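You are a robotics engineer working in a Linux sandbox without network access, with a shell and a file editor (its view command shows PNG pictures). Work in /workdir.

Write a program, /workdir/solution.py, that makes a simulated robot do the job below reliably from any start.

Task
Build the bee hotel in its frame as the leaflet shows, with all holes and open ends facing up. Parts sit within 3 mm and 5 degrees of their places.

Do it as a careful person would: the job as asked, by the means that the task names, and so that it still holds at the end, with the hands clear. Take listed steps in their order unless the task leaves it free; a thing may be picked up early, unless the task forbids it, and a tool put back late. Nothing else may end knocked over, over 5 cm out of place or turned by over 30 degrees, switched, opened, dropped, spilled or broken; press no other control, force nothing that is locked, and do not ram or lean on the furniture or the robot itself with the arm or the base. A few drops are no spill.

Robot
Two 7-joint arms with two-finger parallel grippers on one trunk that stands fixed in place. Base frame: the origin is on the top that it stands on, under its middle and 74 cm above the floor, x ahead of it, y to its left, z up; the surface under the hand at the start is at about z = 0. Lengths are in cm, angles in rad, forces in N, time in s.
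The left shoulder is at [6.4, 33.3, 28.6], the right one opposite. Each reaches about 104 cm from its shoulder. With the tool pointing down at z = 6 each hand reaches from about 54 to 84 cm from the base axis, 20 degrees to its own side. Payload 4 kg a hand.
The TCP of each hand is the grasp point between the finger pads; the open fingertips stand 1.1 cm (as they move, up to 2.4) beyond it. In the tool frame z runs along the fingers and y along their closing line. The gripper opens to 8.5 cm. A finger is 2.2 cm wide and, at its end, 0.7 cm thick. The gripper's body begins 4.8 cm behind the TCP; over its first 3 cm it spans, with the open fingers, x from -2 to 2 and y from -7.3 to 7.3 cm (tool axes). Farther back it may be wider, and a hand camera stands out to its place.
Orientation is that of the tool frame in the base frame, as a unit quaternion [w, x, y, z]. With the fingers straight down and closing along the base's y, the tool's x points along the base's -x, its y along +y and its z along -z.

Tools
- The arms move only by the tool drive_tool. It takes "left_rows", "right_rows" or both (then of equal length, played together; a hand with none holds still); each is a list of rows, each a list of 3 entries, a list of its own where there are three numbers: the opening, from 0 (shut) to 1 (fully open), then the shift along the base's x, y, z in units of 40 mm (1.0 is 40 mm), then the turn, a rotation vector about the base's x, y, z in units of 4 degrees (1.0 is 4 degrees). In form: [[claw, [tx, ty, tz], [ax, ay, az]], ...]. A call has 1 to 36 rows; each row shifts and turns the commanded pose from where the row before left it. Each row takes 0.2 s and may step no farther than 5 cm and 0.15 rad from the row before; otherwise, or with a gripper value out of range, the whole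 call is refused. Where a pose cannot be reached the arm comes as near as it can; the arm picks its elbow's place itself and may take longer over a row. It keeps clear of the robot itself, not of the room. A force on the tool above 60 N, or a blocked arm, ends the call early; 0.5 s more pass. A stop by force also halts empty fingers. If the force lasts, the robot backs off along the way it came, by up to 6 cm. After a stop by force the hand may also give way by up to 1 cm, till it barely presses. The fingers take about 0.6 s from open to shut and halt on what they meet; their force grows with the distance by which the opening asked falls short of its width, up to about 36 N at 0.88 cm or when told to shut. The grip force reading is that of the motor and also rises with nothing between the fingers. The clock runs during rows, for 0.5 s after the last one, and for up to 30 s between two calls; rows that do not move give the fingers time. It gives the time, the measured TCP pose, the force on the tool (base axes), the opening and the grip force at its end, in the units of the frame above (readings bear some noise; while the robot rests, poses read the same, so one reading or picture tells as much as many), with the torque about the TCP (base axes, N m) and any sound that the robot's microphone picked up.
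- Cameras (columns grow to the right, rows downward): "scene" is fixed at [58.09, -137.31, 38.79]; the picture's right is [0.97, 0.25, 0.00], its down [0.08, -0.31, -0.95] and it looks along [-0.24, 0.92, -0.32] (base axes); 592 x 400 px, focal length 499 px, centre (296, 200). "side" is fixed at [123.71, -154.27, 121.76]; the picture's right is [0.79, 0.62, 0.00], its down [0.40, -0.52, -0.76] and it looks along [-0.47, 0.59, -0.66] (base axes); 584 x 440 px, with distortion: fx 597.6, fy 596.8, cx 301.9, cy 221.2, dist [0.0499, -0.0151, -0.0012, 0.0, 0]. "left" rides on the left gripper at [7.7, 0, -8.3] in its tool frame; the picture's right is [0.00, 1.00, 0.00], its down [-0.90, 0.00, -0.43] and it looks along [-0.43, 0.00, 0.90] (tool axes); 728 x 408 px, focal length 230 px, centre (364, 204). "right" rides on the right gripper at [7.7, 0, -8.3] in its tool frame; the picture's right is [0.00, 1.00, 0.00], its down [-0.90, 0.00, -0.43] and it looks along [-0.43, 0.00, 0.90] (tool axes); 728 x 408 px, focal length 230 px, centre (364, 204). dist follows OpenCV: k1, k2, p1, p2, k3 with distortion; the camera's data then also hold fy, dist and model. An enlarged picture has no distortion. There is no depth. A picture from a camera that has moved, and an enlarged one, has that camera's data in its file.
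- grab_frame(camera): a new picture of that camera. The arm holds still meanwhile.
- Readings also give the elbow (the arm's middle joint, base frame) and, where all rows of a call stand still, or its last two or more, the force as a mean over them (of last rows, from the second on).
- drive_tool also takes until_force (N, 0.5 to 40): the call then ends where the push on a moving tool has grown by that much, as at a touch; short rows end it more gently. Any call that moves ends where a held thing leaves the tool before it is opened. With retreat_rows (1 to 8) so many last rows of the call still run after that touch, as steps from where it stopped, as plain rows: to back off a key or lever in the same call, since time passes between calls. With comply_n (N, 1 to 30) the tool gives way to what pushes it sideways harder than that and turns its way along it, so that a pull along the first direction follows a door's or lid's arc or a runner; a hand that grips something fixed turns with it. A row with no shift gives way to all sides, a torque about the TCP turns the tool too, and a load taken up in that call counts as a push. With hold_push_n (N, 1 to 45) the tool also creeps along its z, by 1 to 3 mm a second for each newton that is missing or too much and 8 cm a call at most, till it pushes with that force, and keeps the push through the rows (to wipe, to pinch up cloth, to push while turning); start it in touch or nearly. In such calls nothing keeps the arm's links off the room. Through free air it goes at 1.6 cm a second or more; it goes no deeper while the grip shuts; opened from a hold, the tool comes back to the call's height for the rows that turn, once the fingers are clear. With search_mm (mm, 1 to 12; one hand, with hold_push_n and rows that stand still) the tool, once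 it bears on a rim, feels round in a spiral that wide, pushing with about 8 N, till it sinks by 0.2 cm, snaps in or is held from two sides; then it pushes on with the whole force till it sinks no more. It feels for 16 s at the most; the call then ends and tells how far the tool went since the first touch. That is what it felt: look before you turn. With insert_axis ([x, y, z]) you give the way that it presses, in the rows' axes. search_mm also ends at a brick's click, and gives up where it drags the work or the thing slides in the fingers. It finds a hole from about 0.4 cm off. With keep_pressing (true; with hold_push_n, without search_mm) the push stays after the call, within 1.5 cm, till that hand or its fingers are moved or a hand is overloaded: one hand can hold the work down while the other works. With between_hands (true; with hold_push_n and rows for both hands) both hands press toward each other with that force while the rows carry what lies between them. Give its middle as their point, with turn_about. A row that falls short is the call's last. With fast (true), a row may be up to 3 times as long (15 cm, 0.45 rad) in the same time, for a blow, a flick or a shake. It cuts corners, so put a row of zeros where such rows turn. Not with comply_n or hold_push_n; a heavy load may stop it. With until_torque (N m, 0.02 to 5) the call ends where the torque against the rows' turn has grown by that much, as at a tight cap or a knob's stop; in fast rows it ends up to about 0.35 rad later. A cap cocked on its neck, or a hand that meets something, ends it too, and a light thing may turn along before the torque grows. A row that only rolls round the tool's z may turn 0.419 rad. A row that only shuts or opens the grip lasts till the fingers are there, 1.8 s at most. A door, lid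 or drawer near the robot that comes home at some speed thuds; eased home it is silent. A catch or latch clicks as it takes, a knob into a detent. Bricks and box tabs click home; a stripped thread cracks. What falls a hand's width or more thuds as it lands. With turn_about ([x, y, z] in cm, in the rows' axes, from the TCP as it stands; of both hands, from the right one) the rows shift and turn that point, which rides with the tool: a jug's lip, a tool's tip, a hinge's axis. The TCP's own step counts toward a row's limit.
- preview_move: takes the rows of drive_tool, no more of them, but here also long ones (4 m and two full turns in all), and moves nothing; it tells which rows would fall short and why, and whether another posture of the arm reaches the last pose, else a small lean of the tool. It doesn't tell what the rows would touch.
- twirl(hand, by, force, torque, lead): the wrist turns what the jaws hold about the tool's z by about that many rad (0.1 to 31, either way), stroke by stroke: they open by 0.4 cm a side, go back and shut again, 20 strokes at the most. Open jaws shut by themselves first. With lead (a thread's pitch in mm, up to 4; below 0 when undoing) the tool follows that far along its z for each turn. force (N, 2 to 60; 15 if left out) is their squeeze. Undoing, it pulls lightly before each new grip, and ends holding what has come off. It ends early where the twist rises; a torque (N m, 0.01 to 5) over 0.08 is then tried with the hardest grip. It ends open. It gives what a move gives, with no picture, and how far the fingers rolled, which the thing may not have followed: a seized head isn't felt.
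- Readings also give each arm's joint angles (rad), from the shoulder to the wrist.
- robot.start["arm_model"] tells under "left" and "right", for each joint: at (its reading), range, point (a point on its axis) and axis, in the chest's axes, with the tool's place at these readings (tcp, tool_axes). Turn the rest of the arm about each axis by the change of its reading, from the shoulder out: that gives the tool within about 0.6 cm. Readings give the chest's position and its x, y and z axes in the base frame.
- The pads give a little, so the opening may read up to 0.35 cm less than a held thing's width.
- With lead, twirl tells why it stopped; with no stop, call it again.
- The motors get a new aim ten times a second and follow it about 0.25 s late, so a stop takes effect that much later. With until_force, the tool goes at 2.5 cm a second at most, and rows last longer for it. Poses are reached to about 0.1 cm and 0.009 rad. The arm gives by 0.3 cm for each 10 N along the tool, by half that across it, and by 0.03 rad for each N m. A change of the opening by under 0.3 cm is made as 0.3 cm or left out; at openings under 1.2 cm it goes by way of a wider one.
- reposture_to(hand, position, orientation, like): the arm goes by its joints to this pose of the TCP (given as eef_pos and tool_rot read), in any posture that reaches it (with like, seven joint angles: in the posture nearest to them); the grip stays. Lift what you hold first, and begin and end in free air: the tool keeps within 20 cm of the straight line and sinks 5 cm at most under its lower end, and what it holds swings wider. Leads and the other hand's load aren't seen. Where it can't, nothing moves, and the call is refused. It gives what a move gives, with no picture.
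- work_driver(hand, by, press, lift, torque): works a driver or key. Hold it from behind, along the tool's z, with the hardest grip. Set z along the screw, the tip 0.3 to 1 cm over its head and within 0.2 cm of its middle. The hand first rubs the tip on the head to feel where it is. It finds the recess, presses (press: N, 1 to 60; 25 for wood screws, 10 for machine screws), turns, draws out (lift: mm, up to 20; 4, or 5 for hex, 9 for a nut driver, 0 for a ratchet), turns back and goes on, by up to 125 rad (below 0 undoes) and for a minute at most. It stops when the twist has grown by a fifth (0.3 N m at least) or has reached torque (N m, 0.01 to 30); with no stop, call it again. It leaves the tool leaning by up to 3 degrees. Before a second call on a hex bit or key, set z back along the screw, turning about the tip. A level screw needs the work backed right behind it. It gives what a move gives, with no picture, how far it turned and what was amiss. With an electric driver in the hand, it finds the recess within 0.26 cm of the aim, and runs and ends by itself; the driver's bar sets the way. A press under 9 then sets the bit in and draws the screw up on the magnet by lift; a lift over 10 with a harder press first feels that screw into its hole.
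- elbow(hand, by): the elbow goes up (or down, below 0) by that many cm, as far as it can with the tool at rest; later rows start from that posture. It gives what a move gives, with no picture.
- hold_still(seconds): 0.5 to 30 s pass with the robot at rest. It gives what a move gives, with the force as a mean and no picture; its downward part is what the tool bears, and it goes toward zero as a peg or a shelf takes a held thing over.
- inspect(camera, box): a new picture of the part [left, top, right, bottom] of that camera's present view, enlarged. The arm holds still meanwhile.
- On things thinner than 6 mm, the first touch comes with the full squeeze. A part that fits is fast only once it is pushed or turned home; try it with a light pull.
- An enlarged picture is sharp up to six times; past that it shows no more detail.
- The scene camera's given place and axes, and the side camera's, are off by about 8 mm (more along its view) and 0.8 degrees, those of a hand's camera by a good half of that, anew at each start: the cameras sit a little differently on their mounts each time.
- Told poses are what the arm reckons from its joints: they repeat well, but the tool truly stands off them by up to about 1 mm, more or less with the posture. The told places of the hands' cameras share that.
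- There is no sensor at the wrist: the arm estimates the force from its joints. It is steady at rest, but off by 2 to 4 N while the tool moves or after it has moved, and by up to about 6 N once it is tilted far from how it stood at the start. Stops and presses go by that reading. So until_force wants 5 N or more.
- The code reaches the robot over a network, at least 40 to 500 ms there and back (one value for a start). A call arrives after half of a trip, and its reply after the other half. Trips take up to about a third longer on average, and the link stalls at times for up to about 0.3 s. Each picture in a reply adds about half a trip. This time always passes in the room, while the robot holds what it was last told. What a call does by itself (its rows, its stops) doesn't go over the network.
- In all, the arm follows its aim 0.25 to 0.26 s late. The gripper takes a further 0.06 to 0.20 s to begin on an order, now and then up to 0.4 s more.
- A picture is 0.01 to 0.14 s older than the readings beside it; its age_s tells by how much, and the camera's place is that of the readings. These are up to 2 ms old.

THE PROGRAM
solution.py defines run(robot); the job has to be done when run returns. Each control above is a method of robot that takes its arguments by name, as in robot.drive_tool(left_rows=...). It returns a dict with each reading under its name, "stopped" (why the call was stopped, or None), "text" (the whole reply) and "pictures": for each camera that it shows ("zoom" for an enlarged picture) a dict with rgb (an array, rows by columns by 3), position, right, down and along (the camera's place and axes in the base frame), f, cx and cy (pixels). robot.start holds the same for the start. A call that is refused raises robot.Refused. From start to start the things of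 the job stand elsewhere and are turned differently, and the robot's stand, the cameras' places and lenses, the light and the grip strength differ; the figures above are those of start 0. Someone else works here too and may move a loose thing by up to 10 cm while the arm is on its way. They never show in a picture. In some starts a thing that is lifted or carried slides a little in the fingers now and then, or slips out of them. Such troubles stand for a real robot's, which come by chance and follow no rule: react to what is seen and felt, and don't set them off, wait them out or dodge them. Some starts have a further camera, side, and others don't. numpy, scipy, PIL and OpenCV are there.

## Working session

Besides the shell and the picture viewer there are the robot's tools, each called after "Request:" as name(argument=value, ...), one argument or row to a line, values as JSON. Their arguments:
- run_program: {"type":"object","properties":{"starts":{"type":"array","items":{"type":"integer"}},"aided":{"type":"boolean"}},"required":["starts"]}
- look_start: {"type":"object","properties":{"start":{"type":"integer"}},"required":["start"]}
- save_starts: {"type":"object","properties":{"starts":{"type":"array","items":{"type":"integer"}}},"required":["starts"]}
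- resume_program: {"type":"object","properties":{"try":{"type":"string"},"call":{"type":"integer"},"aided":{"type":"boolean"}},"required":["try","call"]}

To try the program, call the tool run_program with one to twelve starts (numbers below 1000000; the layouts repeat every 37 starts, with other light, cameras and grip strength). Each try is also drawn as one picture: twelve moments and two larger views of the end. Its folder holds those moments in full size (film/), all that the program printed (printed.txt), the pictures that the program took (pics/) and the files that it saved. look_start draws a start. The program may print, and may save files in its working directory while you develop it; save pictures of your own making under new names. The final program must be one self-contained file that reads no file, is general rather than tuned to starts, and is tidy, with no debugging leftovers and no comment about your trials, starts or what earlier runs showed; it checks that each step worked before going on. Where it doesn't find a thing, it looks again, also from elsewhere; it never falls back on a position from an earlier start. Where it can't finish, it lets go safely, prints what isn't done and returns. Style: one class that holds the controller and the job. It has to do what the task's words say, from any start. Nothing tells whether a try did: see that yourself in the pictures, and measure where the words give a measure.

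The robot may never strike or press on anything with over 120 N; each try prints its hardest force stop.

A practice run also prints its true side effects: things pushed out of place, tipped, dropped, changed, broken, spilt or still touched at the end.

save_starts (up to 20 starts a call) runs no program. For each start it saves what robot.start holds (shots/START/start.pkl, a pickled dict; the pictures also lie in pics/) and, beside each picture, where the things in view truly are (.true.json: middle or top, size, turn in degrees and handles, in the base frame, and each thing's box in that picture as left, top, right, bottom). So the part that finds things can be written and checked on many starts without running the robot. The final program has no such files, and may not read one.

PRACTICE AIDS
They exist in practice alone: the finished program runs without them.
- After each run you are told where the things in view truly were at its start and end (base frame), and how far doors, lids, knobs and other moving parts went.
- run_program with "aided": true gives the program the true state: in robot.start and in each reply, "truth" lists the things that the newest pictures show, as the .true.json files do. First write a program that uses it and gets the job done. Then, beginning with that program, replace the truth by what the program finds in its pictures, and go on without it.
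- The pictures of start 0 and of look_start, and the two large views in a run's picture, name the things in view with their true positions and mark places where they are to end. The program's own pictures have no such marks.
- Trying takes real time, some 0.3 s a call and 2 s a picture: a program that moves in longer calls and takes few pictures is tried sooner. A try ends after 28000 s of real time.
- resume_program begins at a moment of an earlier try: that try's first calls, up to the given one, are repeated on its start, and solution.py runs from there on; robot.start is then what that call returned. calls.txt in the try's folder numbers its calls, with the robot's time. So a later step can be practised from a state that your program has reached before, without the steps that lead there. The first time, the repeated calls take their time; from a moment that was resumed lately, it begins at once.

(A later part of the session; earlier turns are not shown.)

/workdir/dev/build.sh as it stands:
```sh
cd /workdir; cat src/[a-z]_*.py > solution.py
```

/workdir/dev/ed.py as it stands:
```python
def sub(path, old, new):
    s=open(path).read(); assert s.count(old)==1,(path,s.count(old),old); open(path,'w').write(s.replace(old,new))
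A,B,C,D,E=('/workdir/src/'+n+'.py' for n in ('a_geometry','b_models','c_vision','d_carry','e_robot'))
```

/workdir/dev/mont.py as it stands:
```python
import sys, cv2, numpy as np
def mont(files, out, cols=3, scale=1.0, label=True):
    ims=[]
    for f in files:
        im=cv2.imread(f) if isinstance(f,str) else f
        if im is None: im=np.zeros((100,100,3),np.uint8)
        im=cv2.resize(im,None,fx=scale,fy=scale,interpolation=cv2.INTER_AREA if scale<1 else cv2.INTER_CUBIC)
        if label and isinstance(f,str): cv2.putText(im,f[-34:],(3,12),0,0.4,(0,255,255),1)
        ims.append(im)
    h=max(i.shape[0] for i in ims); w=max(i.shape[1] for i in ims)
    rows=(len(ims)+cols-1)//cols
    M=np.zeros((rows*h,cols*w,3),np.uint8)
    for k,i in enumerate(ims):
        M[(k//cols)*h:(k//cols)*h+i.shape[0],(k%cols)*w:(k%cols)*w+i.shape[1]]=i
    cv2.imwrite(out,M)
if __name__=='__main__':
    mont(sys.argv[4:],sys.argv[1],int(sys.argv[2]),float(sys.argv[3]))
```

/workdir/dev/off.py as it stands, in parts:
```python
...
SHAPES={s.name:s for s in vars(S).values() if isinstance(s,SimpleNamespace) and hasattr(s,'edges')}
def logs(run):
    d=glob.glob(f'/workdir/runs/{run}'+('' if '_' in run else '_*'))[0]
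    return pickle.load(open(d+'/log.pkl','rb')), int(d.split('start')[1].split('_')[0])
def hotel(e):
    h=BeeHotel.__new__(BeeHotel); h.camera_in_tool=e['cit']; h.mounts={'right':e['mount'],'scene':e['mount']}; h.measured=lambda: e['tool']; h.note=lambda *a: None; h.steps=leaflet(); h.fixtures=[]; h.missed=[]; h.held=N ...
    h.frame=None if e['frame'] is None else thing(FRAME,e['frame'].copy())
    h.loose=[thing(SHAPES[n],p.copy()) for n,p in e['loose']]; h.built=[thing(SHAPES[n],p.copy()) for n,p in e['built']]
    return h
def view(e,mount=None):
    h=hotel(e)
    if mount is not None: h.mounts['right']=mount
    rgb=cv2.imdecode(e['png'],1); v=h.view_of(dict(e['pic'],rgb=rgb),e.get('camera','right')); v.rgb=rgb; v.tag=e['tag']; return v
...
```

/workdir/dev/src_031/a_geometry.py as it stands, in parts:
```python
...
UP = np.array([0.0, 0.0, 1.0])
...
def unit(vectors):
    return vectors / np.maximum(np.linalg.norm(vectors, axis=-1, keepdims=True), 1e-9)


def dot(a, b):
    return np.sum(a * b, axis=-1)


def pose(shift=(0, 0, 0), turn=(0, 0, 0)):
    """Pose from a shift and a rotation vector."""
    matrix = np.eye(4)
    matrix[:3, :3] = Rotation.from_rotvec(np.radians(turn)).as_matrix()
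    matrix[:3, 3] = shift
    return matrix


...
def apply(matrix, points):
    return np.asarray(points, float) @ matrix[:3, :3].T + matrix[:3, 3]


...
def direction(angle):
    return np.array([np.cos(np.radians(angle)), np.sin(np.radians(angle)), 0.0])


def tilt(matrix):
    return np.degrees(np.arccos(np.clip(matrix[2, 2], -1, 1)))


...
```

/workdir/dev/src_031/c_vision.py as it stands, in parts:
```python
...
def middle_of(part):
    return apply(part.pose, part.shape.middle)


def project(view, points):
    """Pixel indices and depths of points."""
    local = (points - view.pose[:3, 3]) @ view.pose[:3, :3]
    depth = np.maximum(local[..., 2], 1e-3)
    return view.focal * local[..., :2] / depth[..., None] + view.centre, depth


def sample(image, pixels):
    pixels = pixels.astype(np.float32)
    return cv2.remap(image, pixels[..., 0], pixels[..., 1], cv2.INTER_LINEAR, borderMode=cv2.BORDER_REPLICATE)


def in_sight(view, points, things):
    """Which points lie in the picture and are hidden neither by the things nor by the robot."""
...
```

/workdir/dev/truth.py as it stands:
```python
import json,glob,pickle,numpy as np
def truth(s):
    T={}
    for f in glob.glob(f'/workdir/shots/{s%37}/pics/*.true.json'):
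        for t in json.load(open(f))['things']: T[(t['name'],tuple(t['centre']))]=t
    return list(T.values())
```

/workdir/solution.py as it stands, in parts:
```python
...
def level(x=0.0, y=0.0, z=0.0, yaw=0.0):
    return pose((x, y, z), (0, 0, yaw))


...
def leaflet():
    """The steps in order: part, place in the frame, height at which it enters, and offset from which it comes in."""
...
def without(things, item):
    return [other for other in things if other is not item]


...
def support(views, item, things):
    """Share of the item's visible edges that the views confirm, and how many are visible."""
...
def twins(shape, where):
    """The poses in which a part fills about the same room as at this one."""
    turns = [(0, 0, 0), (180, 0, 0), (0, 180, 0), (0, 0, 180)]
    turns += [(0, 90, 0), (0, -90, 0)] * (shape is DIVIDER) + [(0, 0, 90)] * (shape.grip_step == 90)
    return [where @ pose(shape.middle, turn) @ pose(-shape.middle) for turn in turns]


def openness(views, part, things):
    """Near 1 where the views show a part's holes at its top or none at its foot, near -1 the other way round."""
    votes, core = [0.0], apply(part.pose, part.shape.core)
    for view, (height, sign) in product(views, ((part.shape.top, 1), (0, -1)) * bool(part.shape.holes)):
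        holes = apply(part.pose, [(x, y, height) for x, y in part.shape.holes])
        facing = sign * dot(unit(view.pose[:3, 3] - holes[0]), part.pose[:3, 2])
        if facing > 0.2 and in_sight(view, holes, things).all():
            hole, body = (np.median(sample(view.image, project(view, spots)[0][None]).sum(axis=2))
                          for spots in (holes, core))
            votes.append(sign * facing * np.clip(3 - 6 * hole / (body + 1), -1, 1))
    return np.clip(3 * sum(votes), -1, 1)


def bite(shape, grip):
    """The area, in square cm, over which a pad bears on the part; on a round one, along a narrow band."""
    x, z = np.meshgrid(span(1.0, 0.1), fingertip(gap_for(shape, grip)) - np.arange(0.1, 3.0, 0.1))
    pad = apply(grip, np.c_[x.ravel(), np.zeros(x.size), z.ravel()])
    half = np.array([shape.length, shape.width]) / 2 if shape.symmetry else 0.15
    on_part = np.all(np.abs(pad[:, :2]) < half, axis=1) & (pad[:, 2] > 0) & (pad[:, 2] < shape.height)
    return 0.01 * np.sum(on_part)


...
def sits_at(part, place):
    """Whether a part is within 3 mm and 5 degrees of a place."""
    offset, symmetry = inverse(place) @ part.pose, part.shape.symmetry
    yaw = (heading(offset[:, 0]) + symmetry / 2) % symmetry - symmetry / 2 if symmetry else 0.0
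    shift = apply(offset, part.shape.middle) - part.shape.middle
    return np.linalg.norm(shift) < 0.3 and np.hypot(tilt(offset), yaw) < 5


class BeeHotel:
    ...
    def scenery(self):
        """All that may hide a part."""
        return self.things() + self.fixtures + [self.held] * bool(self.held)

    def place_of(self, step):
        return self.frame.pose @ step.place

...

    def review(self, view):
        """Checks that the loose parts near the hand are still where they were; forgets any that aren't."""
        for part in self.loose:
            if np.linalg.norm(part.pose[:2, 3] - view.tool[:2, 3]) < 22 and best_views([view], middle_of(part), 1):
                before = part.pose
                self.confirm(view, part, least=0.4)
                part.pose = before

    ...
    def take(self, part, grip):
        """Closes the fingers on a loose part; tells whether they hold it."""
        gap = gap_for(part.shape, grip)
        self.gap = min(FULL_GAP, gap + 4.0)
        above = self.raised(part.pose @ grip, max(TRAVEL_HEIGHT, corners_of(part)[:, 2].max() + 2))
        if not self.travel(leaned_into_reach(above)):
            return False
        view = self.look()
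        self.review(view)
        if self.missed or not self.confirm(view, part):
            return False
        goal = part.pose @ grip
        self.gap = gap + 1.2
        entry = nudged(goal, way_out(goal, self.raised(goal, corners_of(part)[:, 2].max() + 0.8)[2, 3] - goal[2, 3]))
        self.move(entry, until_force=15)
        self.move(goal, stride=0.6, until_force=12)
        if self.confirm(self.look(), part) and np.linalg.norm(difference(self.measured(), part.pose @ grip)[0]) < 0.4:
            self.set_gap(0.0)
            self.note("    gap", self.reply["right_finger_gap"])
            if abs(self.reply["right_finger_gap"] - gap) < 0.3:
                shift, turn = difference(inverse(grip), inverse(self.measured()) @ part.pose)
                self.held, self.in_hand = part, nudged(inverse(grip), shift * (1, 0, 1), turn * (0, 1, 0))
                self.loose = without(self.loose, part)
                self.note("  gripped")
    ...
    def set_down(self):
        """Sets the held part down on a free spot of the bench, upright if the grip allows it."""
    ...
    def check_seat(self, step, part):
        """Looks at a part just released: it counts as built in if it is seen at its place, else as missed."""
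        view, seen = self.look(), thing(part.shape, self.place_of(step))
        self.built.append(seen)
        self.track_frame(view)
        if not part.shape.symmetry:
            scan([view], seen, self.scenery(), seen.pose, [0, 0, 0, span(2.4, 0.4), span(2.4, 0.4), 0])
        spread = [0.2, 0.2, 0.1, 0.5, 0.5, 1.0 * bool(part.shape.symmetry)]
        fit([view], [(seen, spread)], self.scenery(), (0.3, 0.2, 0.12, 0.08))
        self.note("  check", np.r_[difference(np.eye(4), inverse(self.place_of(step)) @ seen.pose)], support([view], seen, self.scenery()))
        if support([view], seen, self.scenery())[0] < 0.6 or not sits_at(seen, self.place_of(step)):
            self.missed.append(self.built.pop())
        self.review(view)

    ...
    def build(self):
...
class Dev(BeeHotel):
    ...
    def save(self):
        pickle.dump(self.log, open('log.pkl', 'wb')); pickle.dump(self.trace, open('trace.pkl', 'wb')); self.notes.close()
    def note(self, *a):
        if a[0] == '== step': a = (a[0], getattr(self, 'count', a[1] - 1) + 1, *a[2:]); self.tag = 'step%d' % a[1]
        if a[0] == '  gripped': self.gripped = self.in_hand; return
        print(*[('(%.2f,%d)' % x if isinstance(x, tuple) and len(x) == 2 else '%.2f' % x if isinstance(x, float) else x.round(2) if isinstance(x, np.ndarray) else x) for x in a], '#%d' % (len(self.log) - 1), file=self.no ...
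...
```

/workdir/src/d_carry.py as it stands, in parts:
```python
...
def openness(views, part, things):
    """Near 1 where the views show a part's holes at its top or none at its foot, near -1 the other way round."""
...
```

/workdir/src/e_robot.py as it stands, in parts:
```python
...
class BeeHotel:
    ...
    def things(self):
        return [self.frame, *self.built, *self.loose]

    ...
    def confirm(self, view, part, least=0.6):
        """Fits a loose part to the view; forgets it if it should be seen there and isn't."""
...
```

View /workdir/dev/m1.png

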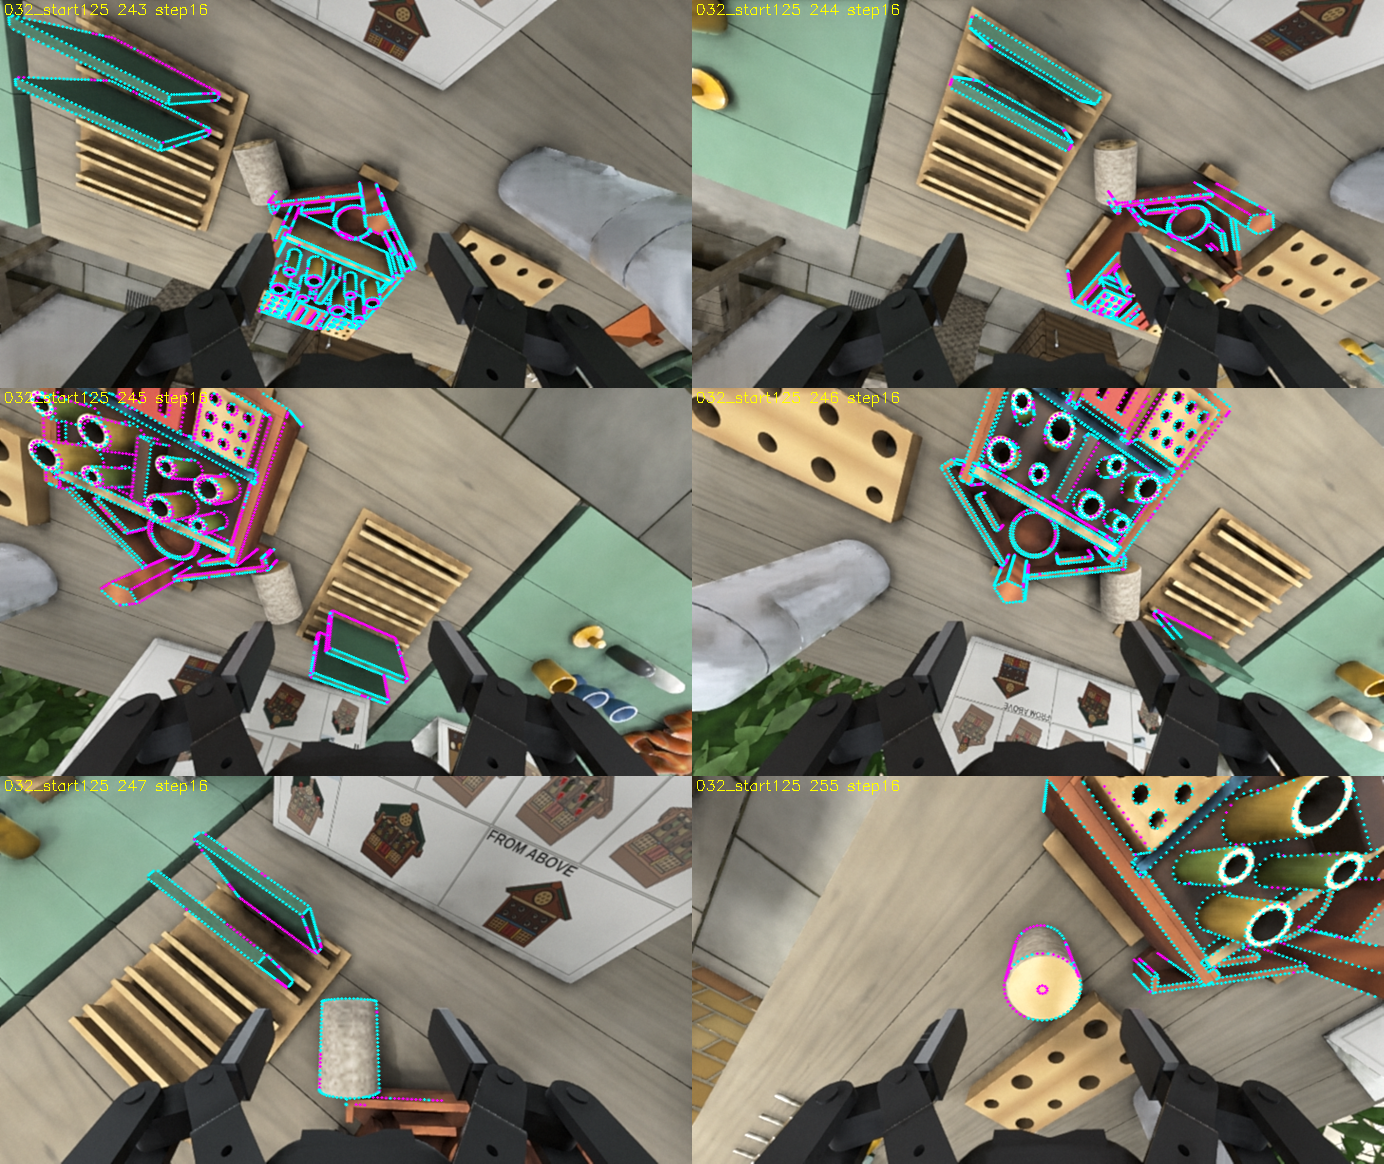

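```bash
cd /workdir/dev; cat > t45.py <<'E'
from off import *
import re,collections
from multiprocessing import Pool
def one(d):
    cv2.setNumThreads(1)
    run=d.split('/')[-1]; L,s=logs(run); out=[]
    for l in open(d+'/notes.txt'):
        if l.startswith(('  seen','  check','final')):
            i=int(l.split('#')[1]); e=L[i]; h=hotel(e); v=view(e)
            if l.startswith('  seen'):
                name=l[7:].split(' [')[0]; c=[p for p in h.loose if p.shape.name==name]
                if not SHAPES[name].holes or not c: continue
                p=min(c,key=lambda p:np.linalg.norm((middle_of(p)-v.tool[:3,3])[:2])); 
                if not h.confirm(v,p): continue
                out.append(('near' if v.tool[2,3]<10.5 else 'above',name,openness([v],p,h.things()),run,i,tilt(p.pose)))
            elif l.startswith('  check'):
                h=hotel(L[i+1]); p=h.built[-1]
                if p.shape.holes: out.append(('check',p.shape.name,openness([v],p,h.things()),run,i,0))
            else:
                V=[view(L[k]) for k in range(i-3,i+1)]
                for p in h.built:
                    if p.shape.holes: out.append(('final',p.shape.name,openness(V,p,h.things()),run,i,0))
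    return out
R=sum(Pool(4).map(one,[d for r in sys.argv[1:] for d in glob.glob(f'/workdir/runs/{r}_start*')]),[])
G=collections.defaultdict(list)
for r in R: G[r[:2]].append(r[2])
for k,v in sorted(G.items()): print(k,len(v),np.round(np.sort(v)[:6],2))
for r in R:
    if r[2]<0.6: print(r[0],r[1],round(r[2],2),r[3],r[4],round(r[5]))
E
nproc; OMP_NUM_THREADS=1 python t45.py 030 032 | head -60
```

```text
2
('above', 'drilled block') 84 [1. 1. 1. 1. 1. 1.]
('above', 'lacewing block') 25 [0.   0.   0.99 1.   1.   1.  ]
('above', 'log') 23 [-1.  0.  1.  1.  1.  1.]
('above', 'thick cane') 84 [1. 1. 1. 1. 1. 1.]
('above', 'thin cane') 86 [1. 1. 1. 1. 1. 1.]
('check', 'drilled block') 42 [1. 1. 1. 1. 1. 1.]
('check', 'lacewing block') 21 [1. 1. 1. 1. 1. 1.]
('check', 'log') 21 [-1.  1.  1.  1.  1.  1.]
('check', 'thick cane') 84 [1. 1. 1. 1. 1. 1.]
('check', 'thin cane') 84 [1. 1. 1. 1. 1. 1.]
('final', 'drilled block') 42 [1. 1. 1. 1. 1. 1.]
('final', 'lacewing block') 21 [1. 1. 1. 1. 1. 1.]
('final', 'log') 21 [-1.   -1.   -0.84  0.24  1.    1.  ]
('final', 'thick cane') 84 [1. 1. 1. 1. 1. 1.]
('final', 'thin cane') 84 [1. 1. 1. 1. 1. 1.]
('near', 'drilled block') 42 [0.   0.83 1.   1.   1.   1.  ]
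('near', 'lacewing block') 24 [0.   0.   0.64 1.   1.   1.  ]
('near', 'log') 23 [-1.    0.    0.33  0.36  0.94  1.  ]
('near', 'thick cane') 84 [0.   0.63 0.66 0.68 0.74 0.75]
('near', 'thin cane') 86 [1. 1. 1. 1. 1. 1.]
near log 0.33 030_start114 256 0
near log 0.36 030_start117 240 0
near thick cane 0.0 030_start118 159 0
above lacewing block 0.0 032_start123 115 90
near lacewing block 0.0 032_start123 116 89
above lacewing block 0.0 032_start123 125 90
near lacewing block 0.0 032_start123 126 90
final log -0.84 032_start121 289 0
final log 0.24 032_start120 279 0
above log 0.0 032_start125 247 91
near log 0.0 032_start125 248 91
above log -1.0 032_start125 255 0
near log -1.0 032_start125 256 0
check log -1.0 032_start125 275 0
final log -1.0 032_start125 301 0
final log -1.0 032_start126 279 0
near drilled block 0.0 032_start127 91 0
```

```bash
cd /workdir/dev; python - <<'E'
s=open('t45.py').read()
s=s.replace("def one(d):","""def openness(V,part,things):
    out=[]
    for view in V:
        holes=apply(part.pose,[(x,y,part.shape.top) for x,y in part.shape.holes])
        facing=dot(unit(view.pose[:3,3]-holes[0]),part.pose[:3,2])
        if facing>0.2 and in_sight(view,holes,things).all():
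            rimp=apply(part.pose,[(part.shape.width/2-0.2)*direction(a)+UP*part.shape.top for a in range(0,360,30)])
            h,b,r=(np.median(sample(view.image,project(view,s)[0][None]).sum(axis=2)) for s in (holes,apply(part.pose,part.shape.core),rimp))
            out.append((h/b,h/r))
    return np.max(out,axis=0) if out else np.zeros(2)
def one(d):""")
s=s[:s.index("for k,v in sorted")]+"for k,v in sorted(G.items()): v=np.sort(v,axis=0); print(k,len(v),np.round(v[-4:,0],2),np.round(v[-4:,1],2),np.round(np.median(v,axis=0),2))\n"
open('t46.py','w').write(s.replace('Pool(4)','Pool(2)'))
E
OMP_NUM_THREADS=1 python t46.py 030 032 | head -60; ls ../runs/*/log.pkl | cut -d/ -f3 | tr '\n' ' '
```

```text
('above', 'drilled block') 84 [0.11 0.12 0.12 0.12] [0.1  0.1  0.1  0.11] [0.04 0.04]
('above', 'lacewing block') 25 [0.38 0.38 0.4  0.44] [0.3  0.35 0.35 0.4 ] [0.26 0.18]
('above', 'log') 23 [0.39 0.39 0.39 1.04] [0.35 0.37 0.37 0.98] [0.25 0.21]
('above', 'thick cane') 84 [0.23 0.25 0.26 0.27] [0.14 0.15 0.15 0.18] [0.16 0.09]
('above', 'thin cane') 86 [0.26 0.27 0.27 0.27] [0.11 0.11 0.12 0.13] [0.18 0.06]
('check', 'drilled block') 42 [0.16 0.17 0.2  0.21] [0.14 0.16 0.16 0.16] [0.09 0.07]
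('check', 'lacewing block') 21 [0.22 0.23 0.24 0.24] [0.21 0.22 0.23 0.24] [0.19 0.18]
('check', 'log') 21 [0.25 0.29 0.34 1.03] [0.23 0.23 0.31 0.96] [0.2  0.16]
('check', 'thick cane') 84 [0.32 0.33 0.34 0.35] [0.13 0.13 0.13 0.16] [0.13 0.05]
('check', 'thin cane') 84 [0.31 0.32 0.34 0.35] [0.08 0.08 0.09 0.11] [0.12 0.03]
('final', 'drilled block') 42 [0.48 0.54 0.54 0.76] [0.3  0.33 0.37 0.57] [0.28 0.16]
('final', 'lacewing block') 21 [0.35 0.37 0.38 0.39] [0.29 0.29 0.29 0.31] [0.29 0.22]
('final', 'log') 21 [0.77 0.84 0.84 1.85] [0.4  0.45 0.51 1.06] [0.49 0.27]
('final', 'thick cane') 84 [0.5  0.5  0.52 0.55] [0.15 0.15 0.16 0.17] [0.38 0.09]
('final', 'thin cane') 84 [0.52 0.52 0.59 0.59] [0.14 0.14 0.15 0.17] [0.33 0.09]
('near', 'drilled block') 42 [0.17 0.18 0.19 0.19] [0.18 0.19 0.19 0.2 ] [0.08 0.07]
('near', 'lacewing block') 24 [0.36 0.38 0.4  0.42] [0.35 0.36 0.47 0.49] [0.23 0.23]
('near', 'log') 23 [0.43 0.47 0.48 1.12] [0.4  0.46 0.51 1.06] [0.24 0.21]
('near', 'thick cane') 84 [0.25 0.28 0.28 0.28] [0.21 0.21 0.22 0.23] [0.18 0.13]
('near', 'thin cane') 86 [0.22 0.22 0.24 0.24] [0.13 0.13 0.13 0.15] [0.14 0.08]
004_start0 005_start0 006_start0 007_start0 008_start0 010_start0 011_start11 011_start14 011_start15 011_start16 011_start2 011_start3 011_start4 011_start7 012_start0 013_start0 015_start1 015_start3 015_start4 015_start6 015_start8 015_start9 016_start8 017_start40 017_start8 019_start53 025_start4 025_start44 028_start87 029_start87 029_start88 029_start89 029_start92 030_start111 030_start112 030_start113 030_start114 030_start115 030_start116 030_start117 030_start118 030_start119 030_start93 031_start148 031_start151 031_start154 031_start157 032_start120 032_start121 032_start122 032_start123 032_start124 032_start125 032_start126 032_start127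 032_start128 032_start129 032_start130 
```

```bash
cd /workdir/dev; python - <<'E'
from ed import *
s=open(D).read(); a=s.index('def openness'); b=s.index('def bite')
s=s[:a]+'''def openness(views, part, things):
    """Near 1 where the views show a part's holes at its top or none at its foot, near -1 the other way round."""
    shape, votes = part.shape, [0.0]
    for view, (height, sign) in product(views, ((shape.top, 1), (0, -1)) * bool(shape.holes)):
        end = part.pose @ level(z=height)
        holes = apply(end, [(x, y, 0) for x, y in shape.holes])
        border = apply(end, [(shape.width / 2 - 0.2) * direction(angle) for angle in range(0, 360, 30)])
        facing = sign * dot(unit(view.pose[:3, 3] - end[:3, 3]), end[:3, 2])
        if facing > 0.2 and in_sight(view, holes, things).all():
            dark, light = (np.median(sample(view.image, project(view, spots)[0][None]).sum(axis=2))
                           for spots in (holes, border))
            votes.append(sign * facing * np.interp(dark / (light + 1), (0.5, 0.85), (1, -1)))
    return np.clip(3 * sum(votes), -1, 1)


'''+s[b:]
open(D,'w').write(s)
sub(E,'''        self.review(view)
        if self.missed or not self.confirm(view, part):
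            return False
''','''        self.review(view)
        if self.missed or not self.confirm(view, part):
            return False
        if self.upside_down(view, part):
            self.note("! upside down")
            part.pose = twins(part.shape, part.pose)[1]
            return False
''')
sub(E,'''    def review(self, view):''','''    def upside_down(self, view, part):
        """Whether the view shows a part's holes to be at the other end than its pose has them."""
        return openness([view], part, self.scenery()) < -0.7

    def review(self, view):''')
sub(E,'''        if support([view], seen, self.scenery())[0] < 0.6 or not sits_at(seen, self.place_of(step)):
''','''        seated = support([view], seen, self.scenery())[0] >= 0.6 and sits_at(seen, self.place_of(step))
        if not seated or self.upside_down(view, seen):
''')
E
cat > flip.py <<'E'

class Flip(Dev):
    def survey(self):
        super().survey()
        self.steps = [s for k, s in enumerate(self.steps) if k in KEEP]
    def missing(self, shape):
        return max(0, sum(step.shape is shape for step in leaflet()) - sum(item.shape is shape for item in self.scenery()))
    def upside_down(self, view, part):
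        if tilt(part.pose) < 12: self.blind = False
        return not self.blind and super().upside_down(view, part)
    def choose(self, step, parts):
        return super().choose(step, [p for p in parts if not any(p is o for o in self.others)])
    def carry_out(self, step):
        self.count = getattr(self, 'count', -1) + 1; self.tag = 'step%d' % self.count
        first, *self.others = [p for p in self.loose if p.shape is step.shape]; self.blind = False
        if step.shape.holes: first.pose = twins(first.shape, first.pose)[1]; self.blind = True
        try: super().carry_out(step)
        except RuntimeError as e:
            self.note('FAILED', repr(e)); print('skip', self.count, e)
            if self.held: self.set_down()
            self.steps = without(self.steps, step)
def run(robot):
    h = Flip(robot)
    try: h.build()
    finally: h.save()
KEEP = (6, 7, 8, 12, 16)
E
sh build.sh; cat flip.py >> ../solution.py; rm -f ../runs/0[01]*/log.pkl ../runs/02[5-9]*/log.pkl
```

```text
(no output)
```

Request:
run_program(
  starts=[149,152,162],
  aided=true,
)

```text
start 149: the program ran to its end; ended at 1194 s after 502 calls; force stops 1, the hardest at 60 N; side effects: wj bees hatch on the floor; picture: runs/033_start149/film.png
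truly, at the start (base frame, cm): grooved shelf board middle [41.5, -79.0, 3.6], turned 90.0 degrees; plain shelf board middle [36.5, -79.0, 3.6], turned 90.0 degrees; divider board middle [46.5, -83.7, 3.6], turned 90.0 degrees; drilled block middle [22.4, -41.8, 3.7], turned -54.0 degrees; roof board middle [31.5, -79.0, 5.0], turned 90.0 degrees; divider board middle [46.5, -74.3, 3.6], turned 90.0 degrees; drilled block middle [42.9, -17.5, 3.7], turned -143.0 degrees; roof board middle [26.5, -79.0, 5.0], turned 90.0 degrees; lacewing block middle [18.8, -24.5, 3.7], turned -101.0 degrees; cane plate middle [56.0, -72.7, 1.7], turned 91.0 degrees; thick bamboo cane middle [13.9, -42.9, 4.5], turned -22.0 degrees; thin bamboo cane middle [29.0, -29.5, 4.5], turned 90.0 degrees; thin bamboo cane middle [35.0, -23.7, 4.5], turned 90.0 degrees; thick bamboo cane middle [60.6, -15.6, 4.5], turned 109.0 degrees; thick bamboo cane middle [52.9, -19.4, 4.5], turned -109.0 degrees; thin bamboo cane middle [29.0, -17.9, 4.5], turned 90.0 degrees
truly, at the end (base frame, cm): grooved shelf board middle [41.5, -79.0, 3.6], turned 90.0 degrees; plain shelf board middle [36.5, -79.0, 3.6], turned 90.0 degrees; divider board middle [46.5, -83.7, 3.6], turned 90.0 degrees; drilled block middle [22.4, -41.8, 3.7], turned -54.0 degrees; roof board middle [31.5, -79.0, 5.0], turned 90.0 degrees; divider board middle [46.3, -74.4, 3.6], turned 90.0 degrees; drilled block middle [42.9, -17.5, 3.7], turned -143.0 degrees; roof board middle [26.5, -79.0, 5.0], turned 90.0 degrees; lacewing block middle [55.6, 51.0, -71.6], turned -13.0 degrees; cane plate middle [42.1, -49.0, 7.3], turned 90.0 degrees; thick bamboo cane middle [40.3, -51.9, 5.7], turned 162.0 degrees; thin bamboo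 cane middle [40.3, -46.2, 5.7], turned -170.0 degrees; thin bamboo cane middle [35.0, -23.7, 4.5], turned 90.0 degrees; thick bamboo cane middle [60.6, -15.6, 4.5], turned 109.0 degrees; thick bamboo cane middle [52.9, -19.4, 4.5], turned -109.0 degrees; thin bamboo cane middle [29.0, -17.9, 4.5], turned 90.0 degrees
skip 0 the lacewing block was not found
the thick cane slipped out of the fingers; looking for it
The bee hotel is built.

start 152: the program ran to its end; ended at 1132 s after 435 calls; force stops 0; side effects: wj bees hatch on the floor; picture: runs/033_start152/film.png
truly, at the start (base frame, cm): grooved shelf board middle [41.5, -79.0, 3.6], turned 90.0 degrees; plain shelf board middle [36.5, -79.0, 3.6], turned 90.0 degrees; divider board middle [46.5, -83.7, 3.6], turned 90.0 degrees; drilled block middle [42.8, -23.7, 3.7], turned -2.0 degrees; roof board middle [31.5, -79.0, 5.0], turned 90.0 degrees; divider board middle [46.5, -74.3, 3.6], turned 90.0 degrees; drilled block middle [41.4, -15.6, 3.7], turned -138.0 degrees; roof board middle [26.5, -79.0, 5.0], turned 90.0 degrees; lacewing block middle [20.2, -12.5, 3.7], turned 171.0 degrees; cane plate middle [56.6, -74.2, 1.7], turned 91.0 degrees; thick bamboo cane middle [52.7, -21.8, 4.5], turned 62.0 degrees; thin bamboo cane middle [29.0, -29.5, 4.5], turned 90.0 degrees; thin bamboo cane middle [35.0, -23.7, 4.5], turned 90.0 degrees; thick bamboo cane middle [13.8, -33.1, 4.5], turned -112.0 degrees; thick bamboo cane middle [54.6, -33.4, 4.5], turned 99.0 degrees; thin bamboo cane middle [29.0, -17.9, 4.5], turned 90.0 degrees
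truly, at the end (base frame, cm): grooved shelf board middle [41.5, -79.0, 3.6], turned 90.0 degrees; plain shelf board middle [36.5, -79.0, 3.6], turned 90.0 degrees; divider board middle [46.5, -83.7, 3.6], turned 90.0 degrees; drilled block middle [42.8, -23.7, 3.7], turned -2.0 degrees; roof board middle [31.5, -79.0, 5.0], turned 90.0 degrees; divider board middle [46.5, -74.3, 3.6], turned 90.0 degrees; drilled block middle [41.4, -15.6, 3.7], turned -138.0 degrees; roof board middle [26.5, -79.0, 5.0], turned 90.0 degrees; lacewing block middle [144.9, -68.6, -71.6], turned -67.0 degrees; cane plate middle [42.0, -49.1, 7.3], turned 90.0 degrees; thick bamboo cane middle [52.7, -21.8, 4.5], turned 62.0 degrees; thin bamboo cane middle [29.0, -29.5, 4.5], turned 90.0 degrees; thin bamboo cane middle [35.0, -23.7, 4.5], turned 90.0 degrees; thick bamboo cane middle [13.8, -33.1, 4.5], turned -112.0 degrees; thick bamboo cane middle [40.1, -51.9, 5.7], turned 13.0 degrees; thin bamboo cane middle [29.0, -17.9, 4.5], turned 90.0 degrees
skip 0 the lacewing block was not found
The bee hotel is built.

start 162: the program ran to its end; ended at 804 s after 377 calls; force stops 0; side effects: none; picture: runs/033_start162/film.png
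truly, at the start (base frame, cm): grooved shelf board middle [31.5, -84.0, 3.6], turned 90.0 degrees; plain shelf board middle [26.5, -84.0, 3.6], turned 90.0 degrees; divider board middle [36.5, -88.7, 3.6], turned 90.0 degrees; drilled block middle [37.3, -35.3, 3.7], turned 121.0 degrees; roof board middle [21.5, -84.0, 5.0], turned 90.0 degrees; divider board middle [36.5, -79.3, 3.6], turned 90.0 degrees; drilled block middle [36.3, -24.8, 3.7], turned -127.0 degrees; roof board middle [16.5, -84.0, 5.0], turned 90.0 degrees; lacewing block middle [19.3, -7.9, 3.7], turned -112.0 degrees; cane plate middle [44.0, -80.8, 1.7], turned 92.0 degrees; thick bamboo cane middle [12.9, -37.3, 4.5], turned 100.0 degrees; thin bamboo cane middle [19.0, -34.5, 4.5], turned 90.0 degrees; thin bamboo cane middle [25.0, -28.7, 4.5], turned 90.0 degrees; thick bamboo cane middle [5.0, -41.0, 4.5], turned -43.0 degrees; thick bamboo cane middle [48.8, -39.2, 4.5], turned -155.0 degrees; thin bamboo cane middle [19.0, -22.9, 4.5], turned 90.0 degrees
truly, at the end (base frame, cm): grooved shelf board middle [31.5, -84.0, 3.6], turned 90.0 degrees; plain shelf board middle [26.5, -84.0, 3.6], turned 90.0 degrees; divider board middle [36.5, -88.7, 3.6], turned 90.0 degrees; drilled block middle [37.3, -35.3, 3.7], turned 121.0 degrees; roof board middle [21.5, -84.0, 5.0], turned 90.0 degrees; divider board middle [36.5, -79.3, 3.6], turned 90.0 degrees; drilled block middle [36.3, -24.8, 3.7], turned -127.0 degrees; roof board middle [16.5, -84.0, 5.0], turned 90.0 degrees; lacewing block middle [38.8, -53.8, 4.9], turned -88.0 degrees; cane plate middle [32.1, -54.0, 7.3], turned 90.0 degrees; thick bamboo cane middle [30.3, -56.8, 5.7], turned 49.0 degrees; thin bamboo cane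 middle [30.3, -51.2, 5.7], turned 4.0 degrees; thin bamboo cane middle [25.0, -28.7, 4.5], turned 90.0 degrees; thick bamboo cane middle [5.0, -41.0, 4.5], turned -43.0 degrees; thick bamboo cane middle [48.8, -39.2, 4.5], turned -155.0 degrees; thin bamboo cane middle [19.0, -22.9, 4.5], turned 90.0 degrees
The bee hotel is built.
```

```bash
cd /workdir/dev; python rep.py 033 | grep -v "in hand" | cut -c1-120 | head -130
```

```text
##### 149
0 ! rescue lacewing block 12.11 [ 18.85 -24.41 7.4 ] [ 15.75 34.82 6.04 224.12 -27.85 28.72] #12
0 ! set down [ 63.04 -35.57 2.43] [0.26 0.97 0. ] [ 57.47 -1.14 2.92 256.4 47.76 -11.56] #16
0 ! down [-0.04 0.12 -0.02 -0.13 -0.06 0.03] #20
0 ! rescue lacewing block 3.45 [ 63.01 -35.45 2.43] [ 59.18 4.74 4.87 250.28 -37.63 13.56] #20
0  gone lacewing block [ 0.02 0.01 -0.02] (0.18,151) #21
0  search 37.00 lacewing block #33
0  search 44.00 lacewing block #45
0  search 30.00 lacewing block #57
0 FAILED RuntimeError('the lacewing block was not found') #61
1 ! unwind [-1.81 0.11 -1.71 2.22 0.14 0.94 1.23] #61
1  seen cane plate [-0.01 -0.04 -0.09] (0.73,256) #63
2 ! rescue thick cane 12.42 [ 13.88 -42.89 8.92] [ 12.91 -54.26 7.5 114.26 36.47 16.44] #74
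2 ! set down [ 60.15 -60.85 1.69] [-0.71 -0.71 0. ] [ 60.48 -28.51 2.39 73.29 -47.92 14.39] #78
2  lost in path of 41 foot [ 26.5 -54.1 19.83] #78
2 LOST OST [ 25.63 -55.36  19.4 ] #78
2 ! rescue thick cane 11.77 [ 11.81 -53.1 1.2 ] [ 18.14 -66.36 3.08 133.63 14.82 14.12] #86
2 ! unwind [-1.81 0.4 -1.62 2.27 0.5 0.96 0.72] #86
2 ! set down [ 53.77 -81.86 1.19] [0.5 0.87 0. ] [ 67.45 -42.75 3.1 102.38 19.44 4.27] #90
2 ! down [ 0.04 -0.01 0.09 -0.08 -0.14 -0.1 ] #94
2 ! rescue thick cane 5.08 [ 53.81 -81.87 1.19] [ 67.51 -42.77 2.69 102.77 -39.01 -8.85] #94
2  seen thick cane [-0.08 0.01 -0.03] (0.62,70) #95
2  seen thick cane [-0.01 -0.03 0.1 ] (0.38,49) #96
2 ! take failed [-0.03 -0.03 0.05] #96
2 ! rescue thick cane 4.91 [ 54.23 -82.16 1.27] [ 67.22 -39. 2.81 278.66 -39.26 -5.98] #100
2 ! set down [ 51. -64. 0.] [0. 0. 1.] [ 53.46 -35.42 7.87 215.46 29.17 -41.12] #104
2 ! down [-0.03 -0.09 0.01 -0.28 0.24 0.08] #108
3 ! rescue thin cane 12.19 [ 29.04 -29.46 8.92] [ 23.67 7.57 7.41 307.43 31.76 24.31] #119
3  seen thin cane [-0.04 -0.01 0. ] (0.38,29) #120
3  seen thin cane [ 0.01 -0.05 -0. ] (0.48,23) #121
3 ! set down [ 60.15 -60.85 2.05] [-0.71 -0.71 0. ] [ 60.41 -28.66 2.67 253.67 -48.37 14.17] #123
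3 ! down [-0.07 -0.01 -0.18 -0.45 0.13 -0.02] #127
3 ! rescue thin cane 3.84 [ 60.08 -60.85 2.05] [ 59.36 -32.44 3.03 257.44 48.8 -10.87] #127
3  seen thin cane [-0.01 0.01 -0.17] (0.45,55) #129
3 ! take failed [-0.19 -0.08 -0.21] #129
3 ! rescue thin cane 5.81 [ 53.88 -67.14 0.91] [ 59.53 -31.99 2.71 76.94 -38.33 8.89] #133
3 ! set down [ 54. -70. 0.] [0. 0. 1.] [ 60.79 -35.98 3.44 260.83 -50.37 7.78] #137
3 ! down [ 0.07 -0.05 0.14 -0.21 0.35 -0.19] #141
4 ! rescue log 12.19 [ 50.51 -28.25 7.85] [ 44.98 5.74 6.3 309.26 30.97 25.31] #154
4 ! set down [ 55.79 -31.02 2.7 ] [-0.97 0.26 0. ] [ 48.37 2.79 2.99 162.48 14.84 47. ] #158
4 ! short [-0.76 0.41 2.4 ] [ 26.8 -12.59 21.05] [-0.15 1.14 -0.26 0.7 -0.07 2.05 0.28] #158
4 ! set down [ 55.79 -31.02 2.7 ] [-0.97 0.26 0. ] [ 48.37 2.79 2.99 162.48 14.84 47. ] #158
4 ! short [-0.7 0.42 2.51] [ 25.42 -12.59 19.89] [-0.16 1.14 -0.27 0.71 -0.06 2.05 0.24] #158
4 ! set down [ 55.79 -31.02 2.7 ] [-0.97 0.26 0. ] [ 48.37 2.79 2.99 162.48 14.84 47. ] #158
4 ! short [-0.52 0.34 2.6 ] [ 23.69 -12.28 18.41] [-0.15 1.14 -0.26 0.7 -0.06 2.05 0.21] #158
4 ! set down [ 55.79 -31.02 2.7 ] [-0.97 0.26 0. ] [ 48.37 2.79 2.99 162.48 14.84 47. ] #158
4 ! short [-0.43 0.26 2.6 ] [ 22.34 -11.87 16.89] [-0.16 1.14 -0.29 0.69 -0.04 2.05 0.16] #158
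4 ! down [-0.15 0.01 0.02 0.27 0.29 0.22] #162
4 ! short [-0.07 0.05 -9.8 ] [-0.32 -0.48 -0.01] [-0.1 1.42 -0.23 0.52 0.01 2.05 -0.3 ] #162
4 ! rescue log 3.71 [ 55.65 -31.01 2.7 ] [ 45.53 3.93 3.23 161.07 -12.97 -37.84] #162
4 ! short [ 2.67 -0.82 -7.19] [23.55 85.98 0.02] [-0.13 1.39 -0.32 0.54 0.07 2.05 -0.33] #162
4 ! unwind [-0.13 1.39 -0.32 0.54 0.07 2.05 -0.33] #162
4 ! short [ 8.16 2.31 -24.88] [ 6.63 48.08 -14.09] [-0.13 1.36 -0.33 0.56 0.08 2.05 -0.34] #162
4 ! short [ 2.77 -0.86 -4.76] [23.01 84.81 0.01] [-0.1 1.32 -0.18 0.58 -0.04 2.05 -0.28] #162
4 ! rescue log 3.77 [ 55.65 -31.01 2.7 ] [ 45.63 3.89 3.11 161.11 -12.95 -37.85] #162
4 ! short [ 2.68 -0.85 -3.89] [23.11 84.19 0.27] [-0.1 1.3 -0.18 0.6 -0.05 2.04 -0.28] #162
4 ! unwind [-0.1 1.3 -0.18 0.6 -0.05 2.04 -0.28] #162
4 ! short [ 8.24 2.2 -21.94] [ 6.97 46.93 -14.54] [-0.1 1.29 -0.18 0.6 -0.05 2.06 -0.29] #162
4 ! short [ 2.71 -0.89 -2.3 ] [23.6 83.46 0.15] [-0.15 1.28 -0.34 0.62 0.06 2.05 -0.35] #162
4 ! rescue log 4.07 [ 55.65 -31.01 2.7 ] [ 45.44 3.97 3.34 161.03 -13. -37.83] #162
4 ! short [ 3.09 -1. -1.18] [23.66 82.45 -0.36] [-0.16 1.26 -0.38 0.62 0.08 2.05 -0.37] #162
4 ! unwind [-0.16 1.26 -0.38 0.62 0.08 2.05 -0.37] #162
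4 ! short [ 8.44 2.05 -19.35] [ 7.55 44.84 -14.99] [-0.16 1.24 -0.38 0.63 0.08 2.05 -0.37] #162
4 ! set down [ 51. -28. 0.] [0. 0. 1.] [ 45.7 5.68 4.42 129.05 38.58 32.16] #166
4 ! down [ 0.04 -0.06 0.1 0.19 -0.08 -0.22] #170
4 ! upside down #171
4 ! rescue log 12.33 [ 51.11 -28.1 7.85] [ 45.11 5.93 6.3 219.07 25.21 -31.05] #171
4 ! set down [ 56.79 -31.02 2.7 ] [-0.97 0.26 0. ] [ 49.4 2.87 2.98 161.79 14.98 45.53] #175
4 ! short [-0.33 0.2 1.79] [ 3.14 -6.22 2.09] [-0.14 1.16 -0.3 0.64 0. 2.05 -0.28] #175
4 ! set down [ 55.79 -31.02 2.7 ] [-0.97 0.26 0. ] [ 48.4 2.93 2.98 161.73 15.03 45.52] #175
4 ! short [0.55 0.18 2.12] [ 3.16 -6.83 2.07] [-0.14 1.15 -0.3 0.65 0. 2.05 -0.28] #175
4 ! set down [ 55.79 -31.02 2.7 ] [-0.97 0.26 0. ] [ 48.4 2.93 2.98 161.73 15.03 45.52] #175
4 ! short [0.42 0.13 2.1 ] [ 2.68 -6.65 1.55] [-0.14 1.15 -0.3 0.66 0. 2.05 -0.29] #175
4 ! set down [ 55.79 -31.02 2.7 ] [-0.97 0.26 0. ] [ 48.4 2.93 2.98 161.73 15.03 45.52] #175
4 ! short [0.42 0.15 2.17] [ 2.69 -6.61 1.53] [-0.16 1.16 -0.36 0.66 0.04 2.05 -0.31] #175
4 ! down [-0.03 0.01 0.03 0.14 0.25 -0.13] #179
4 ! short [ 0.2 -0.08 -10.12] [-0.1 -1.12 0.1 ] [-0.13 1.44 -0.33 0.5 0.09 2.05 -0.33] #179
4 ! rescue log 3.84 [ 55.76 -31.01 2.7 ] [ 45.37 4.04 3.57 160.97 -13.06 -37.81] #179
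4 ! short [ 3.27 -0.91 -7.35] [23.6 85.36 -0.3 ] [-0.13 1.4 -0.32 0.52 0.07 2.05 -0.33] #179
4 ! unwind [-0.13 1.4 -0.32 0.52 0.07 2.05 -0.33] #179
4 ! short [ 8.42 2.33 -25.15] [ 6.99 47.96 -14.56] [-0.12 1.37 -0.28 0.55 0.03 2.05 -0.32] #179
4 ! short [ 3.22 -0.92 -4.99] [23.85 84.29 -0.6 ] [-0.1 1.33 -0.16 0.58 -0.06 2.05 -0.29] #179
4 ! rescue log 3.96 [ 55.76 -31.01 2.7 ] [ 43.88 4.71 3.11 160.29 -13.5 -37.65] #179
4 ! short [ 4.83 -1.29 -3.89] [24.06 83.64 -0.29] [-0.1 1.3 -0.17 0.59 -0.07 2.05 -0.29] #179
4 ! unwind [-0.1 1.3 -0.17 0.59 -0.07 2.05 -0.29] #179
4 ! short [ 8.77 2.15 -21.6 ] [ 7.68 45.82 -15. ] [-0.11 1.28 -0.17 0.59 -0.07 2.05 -0.29] #179
4 ! short [ 5.17 -1.57 -1.57] [24.44 81.66 -0.53] [-0.11 1.25 -0.17 0.61 -0.07 2.04 -0.3 ] #179
4 ! rescue log 3.74 [ 55.76 -31.01 2.7 ] [ 43.79 4.75 3.23 160.25 -13.53 -37.64] #179
4 ! short [ 5.41 -1.6 -0.63] [24.49 81.05 -0.15] [-0.12 1.23 -0.17 0.61 -0.08 2.05 -0.3 ] #179
4 ! unwind [-0.12 1.23 -0.17 0.61 -0.08 2.05 -0.3 ] #179
4 ! set down [ 49. -29. 0.] [0. 0. 1.] [ 43.54 4.72 6.41 130.4 38.69 32.54] #183
4 ! down [-0.06 0.12 0.01 -0.19 0. -0.32] #187
##### 152
0 ! rescue lacewing block 12.09 [ 20.16 -12.48 7.4 ] [ 27.06 57.56 8.33 203.66 -16.05 36.64] #12
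0 ! set down [ 64.15 -65.2 2.41] [0.5 0.87 0. ] [ 66.52 -29.72 4.65 269.7 49.01 -0.26] #16
0 ! down [ 0.15 -0.4 2.95 -1.66 -0.22 0.29] #18
0 ! rescue lacewing block 3.47 [ 64.3 -65.61 2.41] [ 67.06 -24.88 4.04 84.94 -39.83 3.69] #18
0  gone lacewing block [-0.02 0. 0.19] (0.09,68) #19
0  search 37.00 lacewing block #31
0  search 44.00 lacewing block #43
0  search 30.00 lacewing block #55
0 FAILED RuntimeError('the lacewing block was not found') #59
2 ! rescue thick cane 12.19 [ 54.64 -33.34 8.92] [ 49.05 0.09 7.39 44.91 -28.24 28.33] #72
2  seen thick cane [-0.01 -0.06 0. ] (0.41,37) #73
3 ! rescue thin cane 12.19 [ 34.92 -11.99 8.92] [ 35.66 36.96 7.41 98.04 -39.61 -5.6 ] #90
3  seen thin cane [-0.03 -0.14 0. ] (0.60,39) #91
3 ! rescue thin cane 12.33 [ 34.91 -12.06 11.01] [ 35.49 36.79 9.49 288.55 -38.95 -12.15] #95
3  seen thin cane [-0.01 -0.06 -0. ] (0.72,63) #96
3  seen thin cane [ 0.02 -0.02 0.01] (0.65,63) #97
3 ! set down [ 59.15 -62.85 2.12] [-0.71 -0.71 0. ] [ 61.1 -28.83 2.44 73.73 -46.64 13.61] #99
3 ! down [ 0.05 0.01 -0.26 0.11 -0.04 0.04] #103
3 ! rescue thin cane 3.83 [ 59.2 -62.84 2.12] [ 60.17 -32.41 3.1 257.41 48.8 -10.9 ] #103
3  seen thin cane [-0.05 0.04 0.09] (0.61,54) #104
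3  seen thin cane [-0.09 0.09 0.07] (0.58,44) #105
3 ! take failed [-0.08 0.08 0.05] #105
3 ! rescue thin cane 5.99 [ 52.69 -69.09 1.05] [ 60.13 -31.99 2.86 256.48 -39.4 9.47] #109
3  seen thin cane [ 0.15 -0.15 0.01] (0.32,80) #111
3 ! take failed [ 0.16 -0.18 0.05] #111
3 ! rescue thin cane 6.17 [ 49.79 -73.74 0.91] [ 59.93 -38.9 2.56 86.35 -50.07 3.19] #115
3 ! set down [ 53. -71. 0.] [0. 0. 1.] [ 61.11 -37.54 4.12 247.46 -36.83 15. ] #119
3 ! down [ 0.05 0.13 0.24 0.08 -0.06 -0.08] #123
4 ! rescue log 12.17 [48.41 -1.64 7.86] [ 52.69 36.85 6.3 98.15 -39.6 -5.67] #136
4 ! set down [49.96 -6.4 2.7 ] [-0.5 0.87 0. ] [51.4 32.91 2.99 87.32 48.15 -2.25] #140
4 ! down [ 0.02 0. 0.05 -0.18 0.2 0.3 ] #144
4 ! rescue log 3.65 [49.98 -6.4 2.7 ] [ 51.67 35.98 3.04 84.02 -49.73 5.22] #144
4 ! set down [45. -7. 0.] [0. 0. 1.] [ 47.17 33.62 4.25 176.42 2.61 39.72] #148
4 ! down [ 0.04 0.05 0.15 -0.01 0.17 -0.18] #152
4  seen log [-0.06 -0.05 -0. ] (0.69,120) #153
4 ! upside down #153
4 ! rescue log 12.36 [44.98 -7. 7.85] [ 46.89 34.36 6.53 85.64 -39.88 3.04] #153
```

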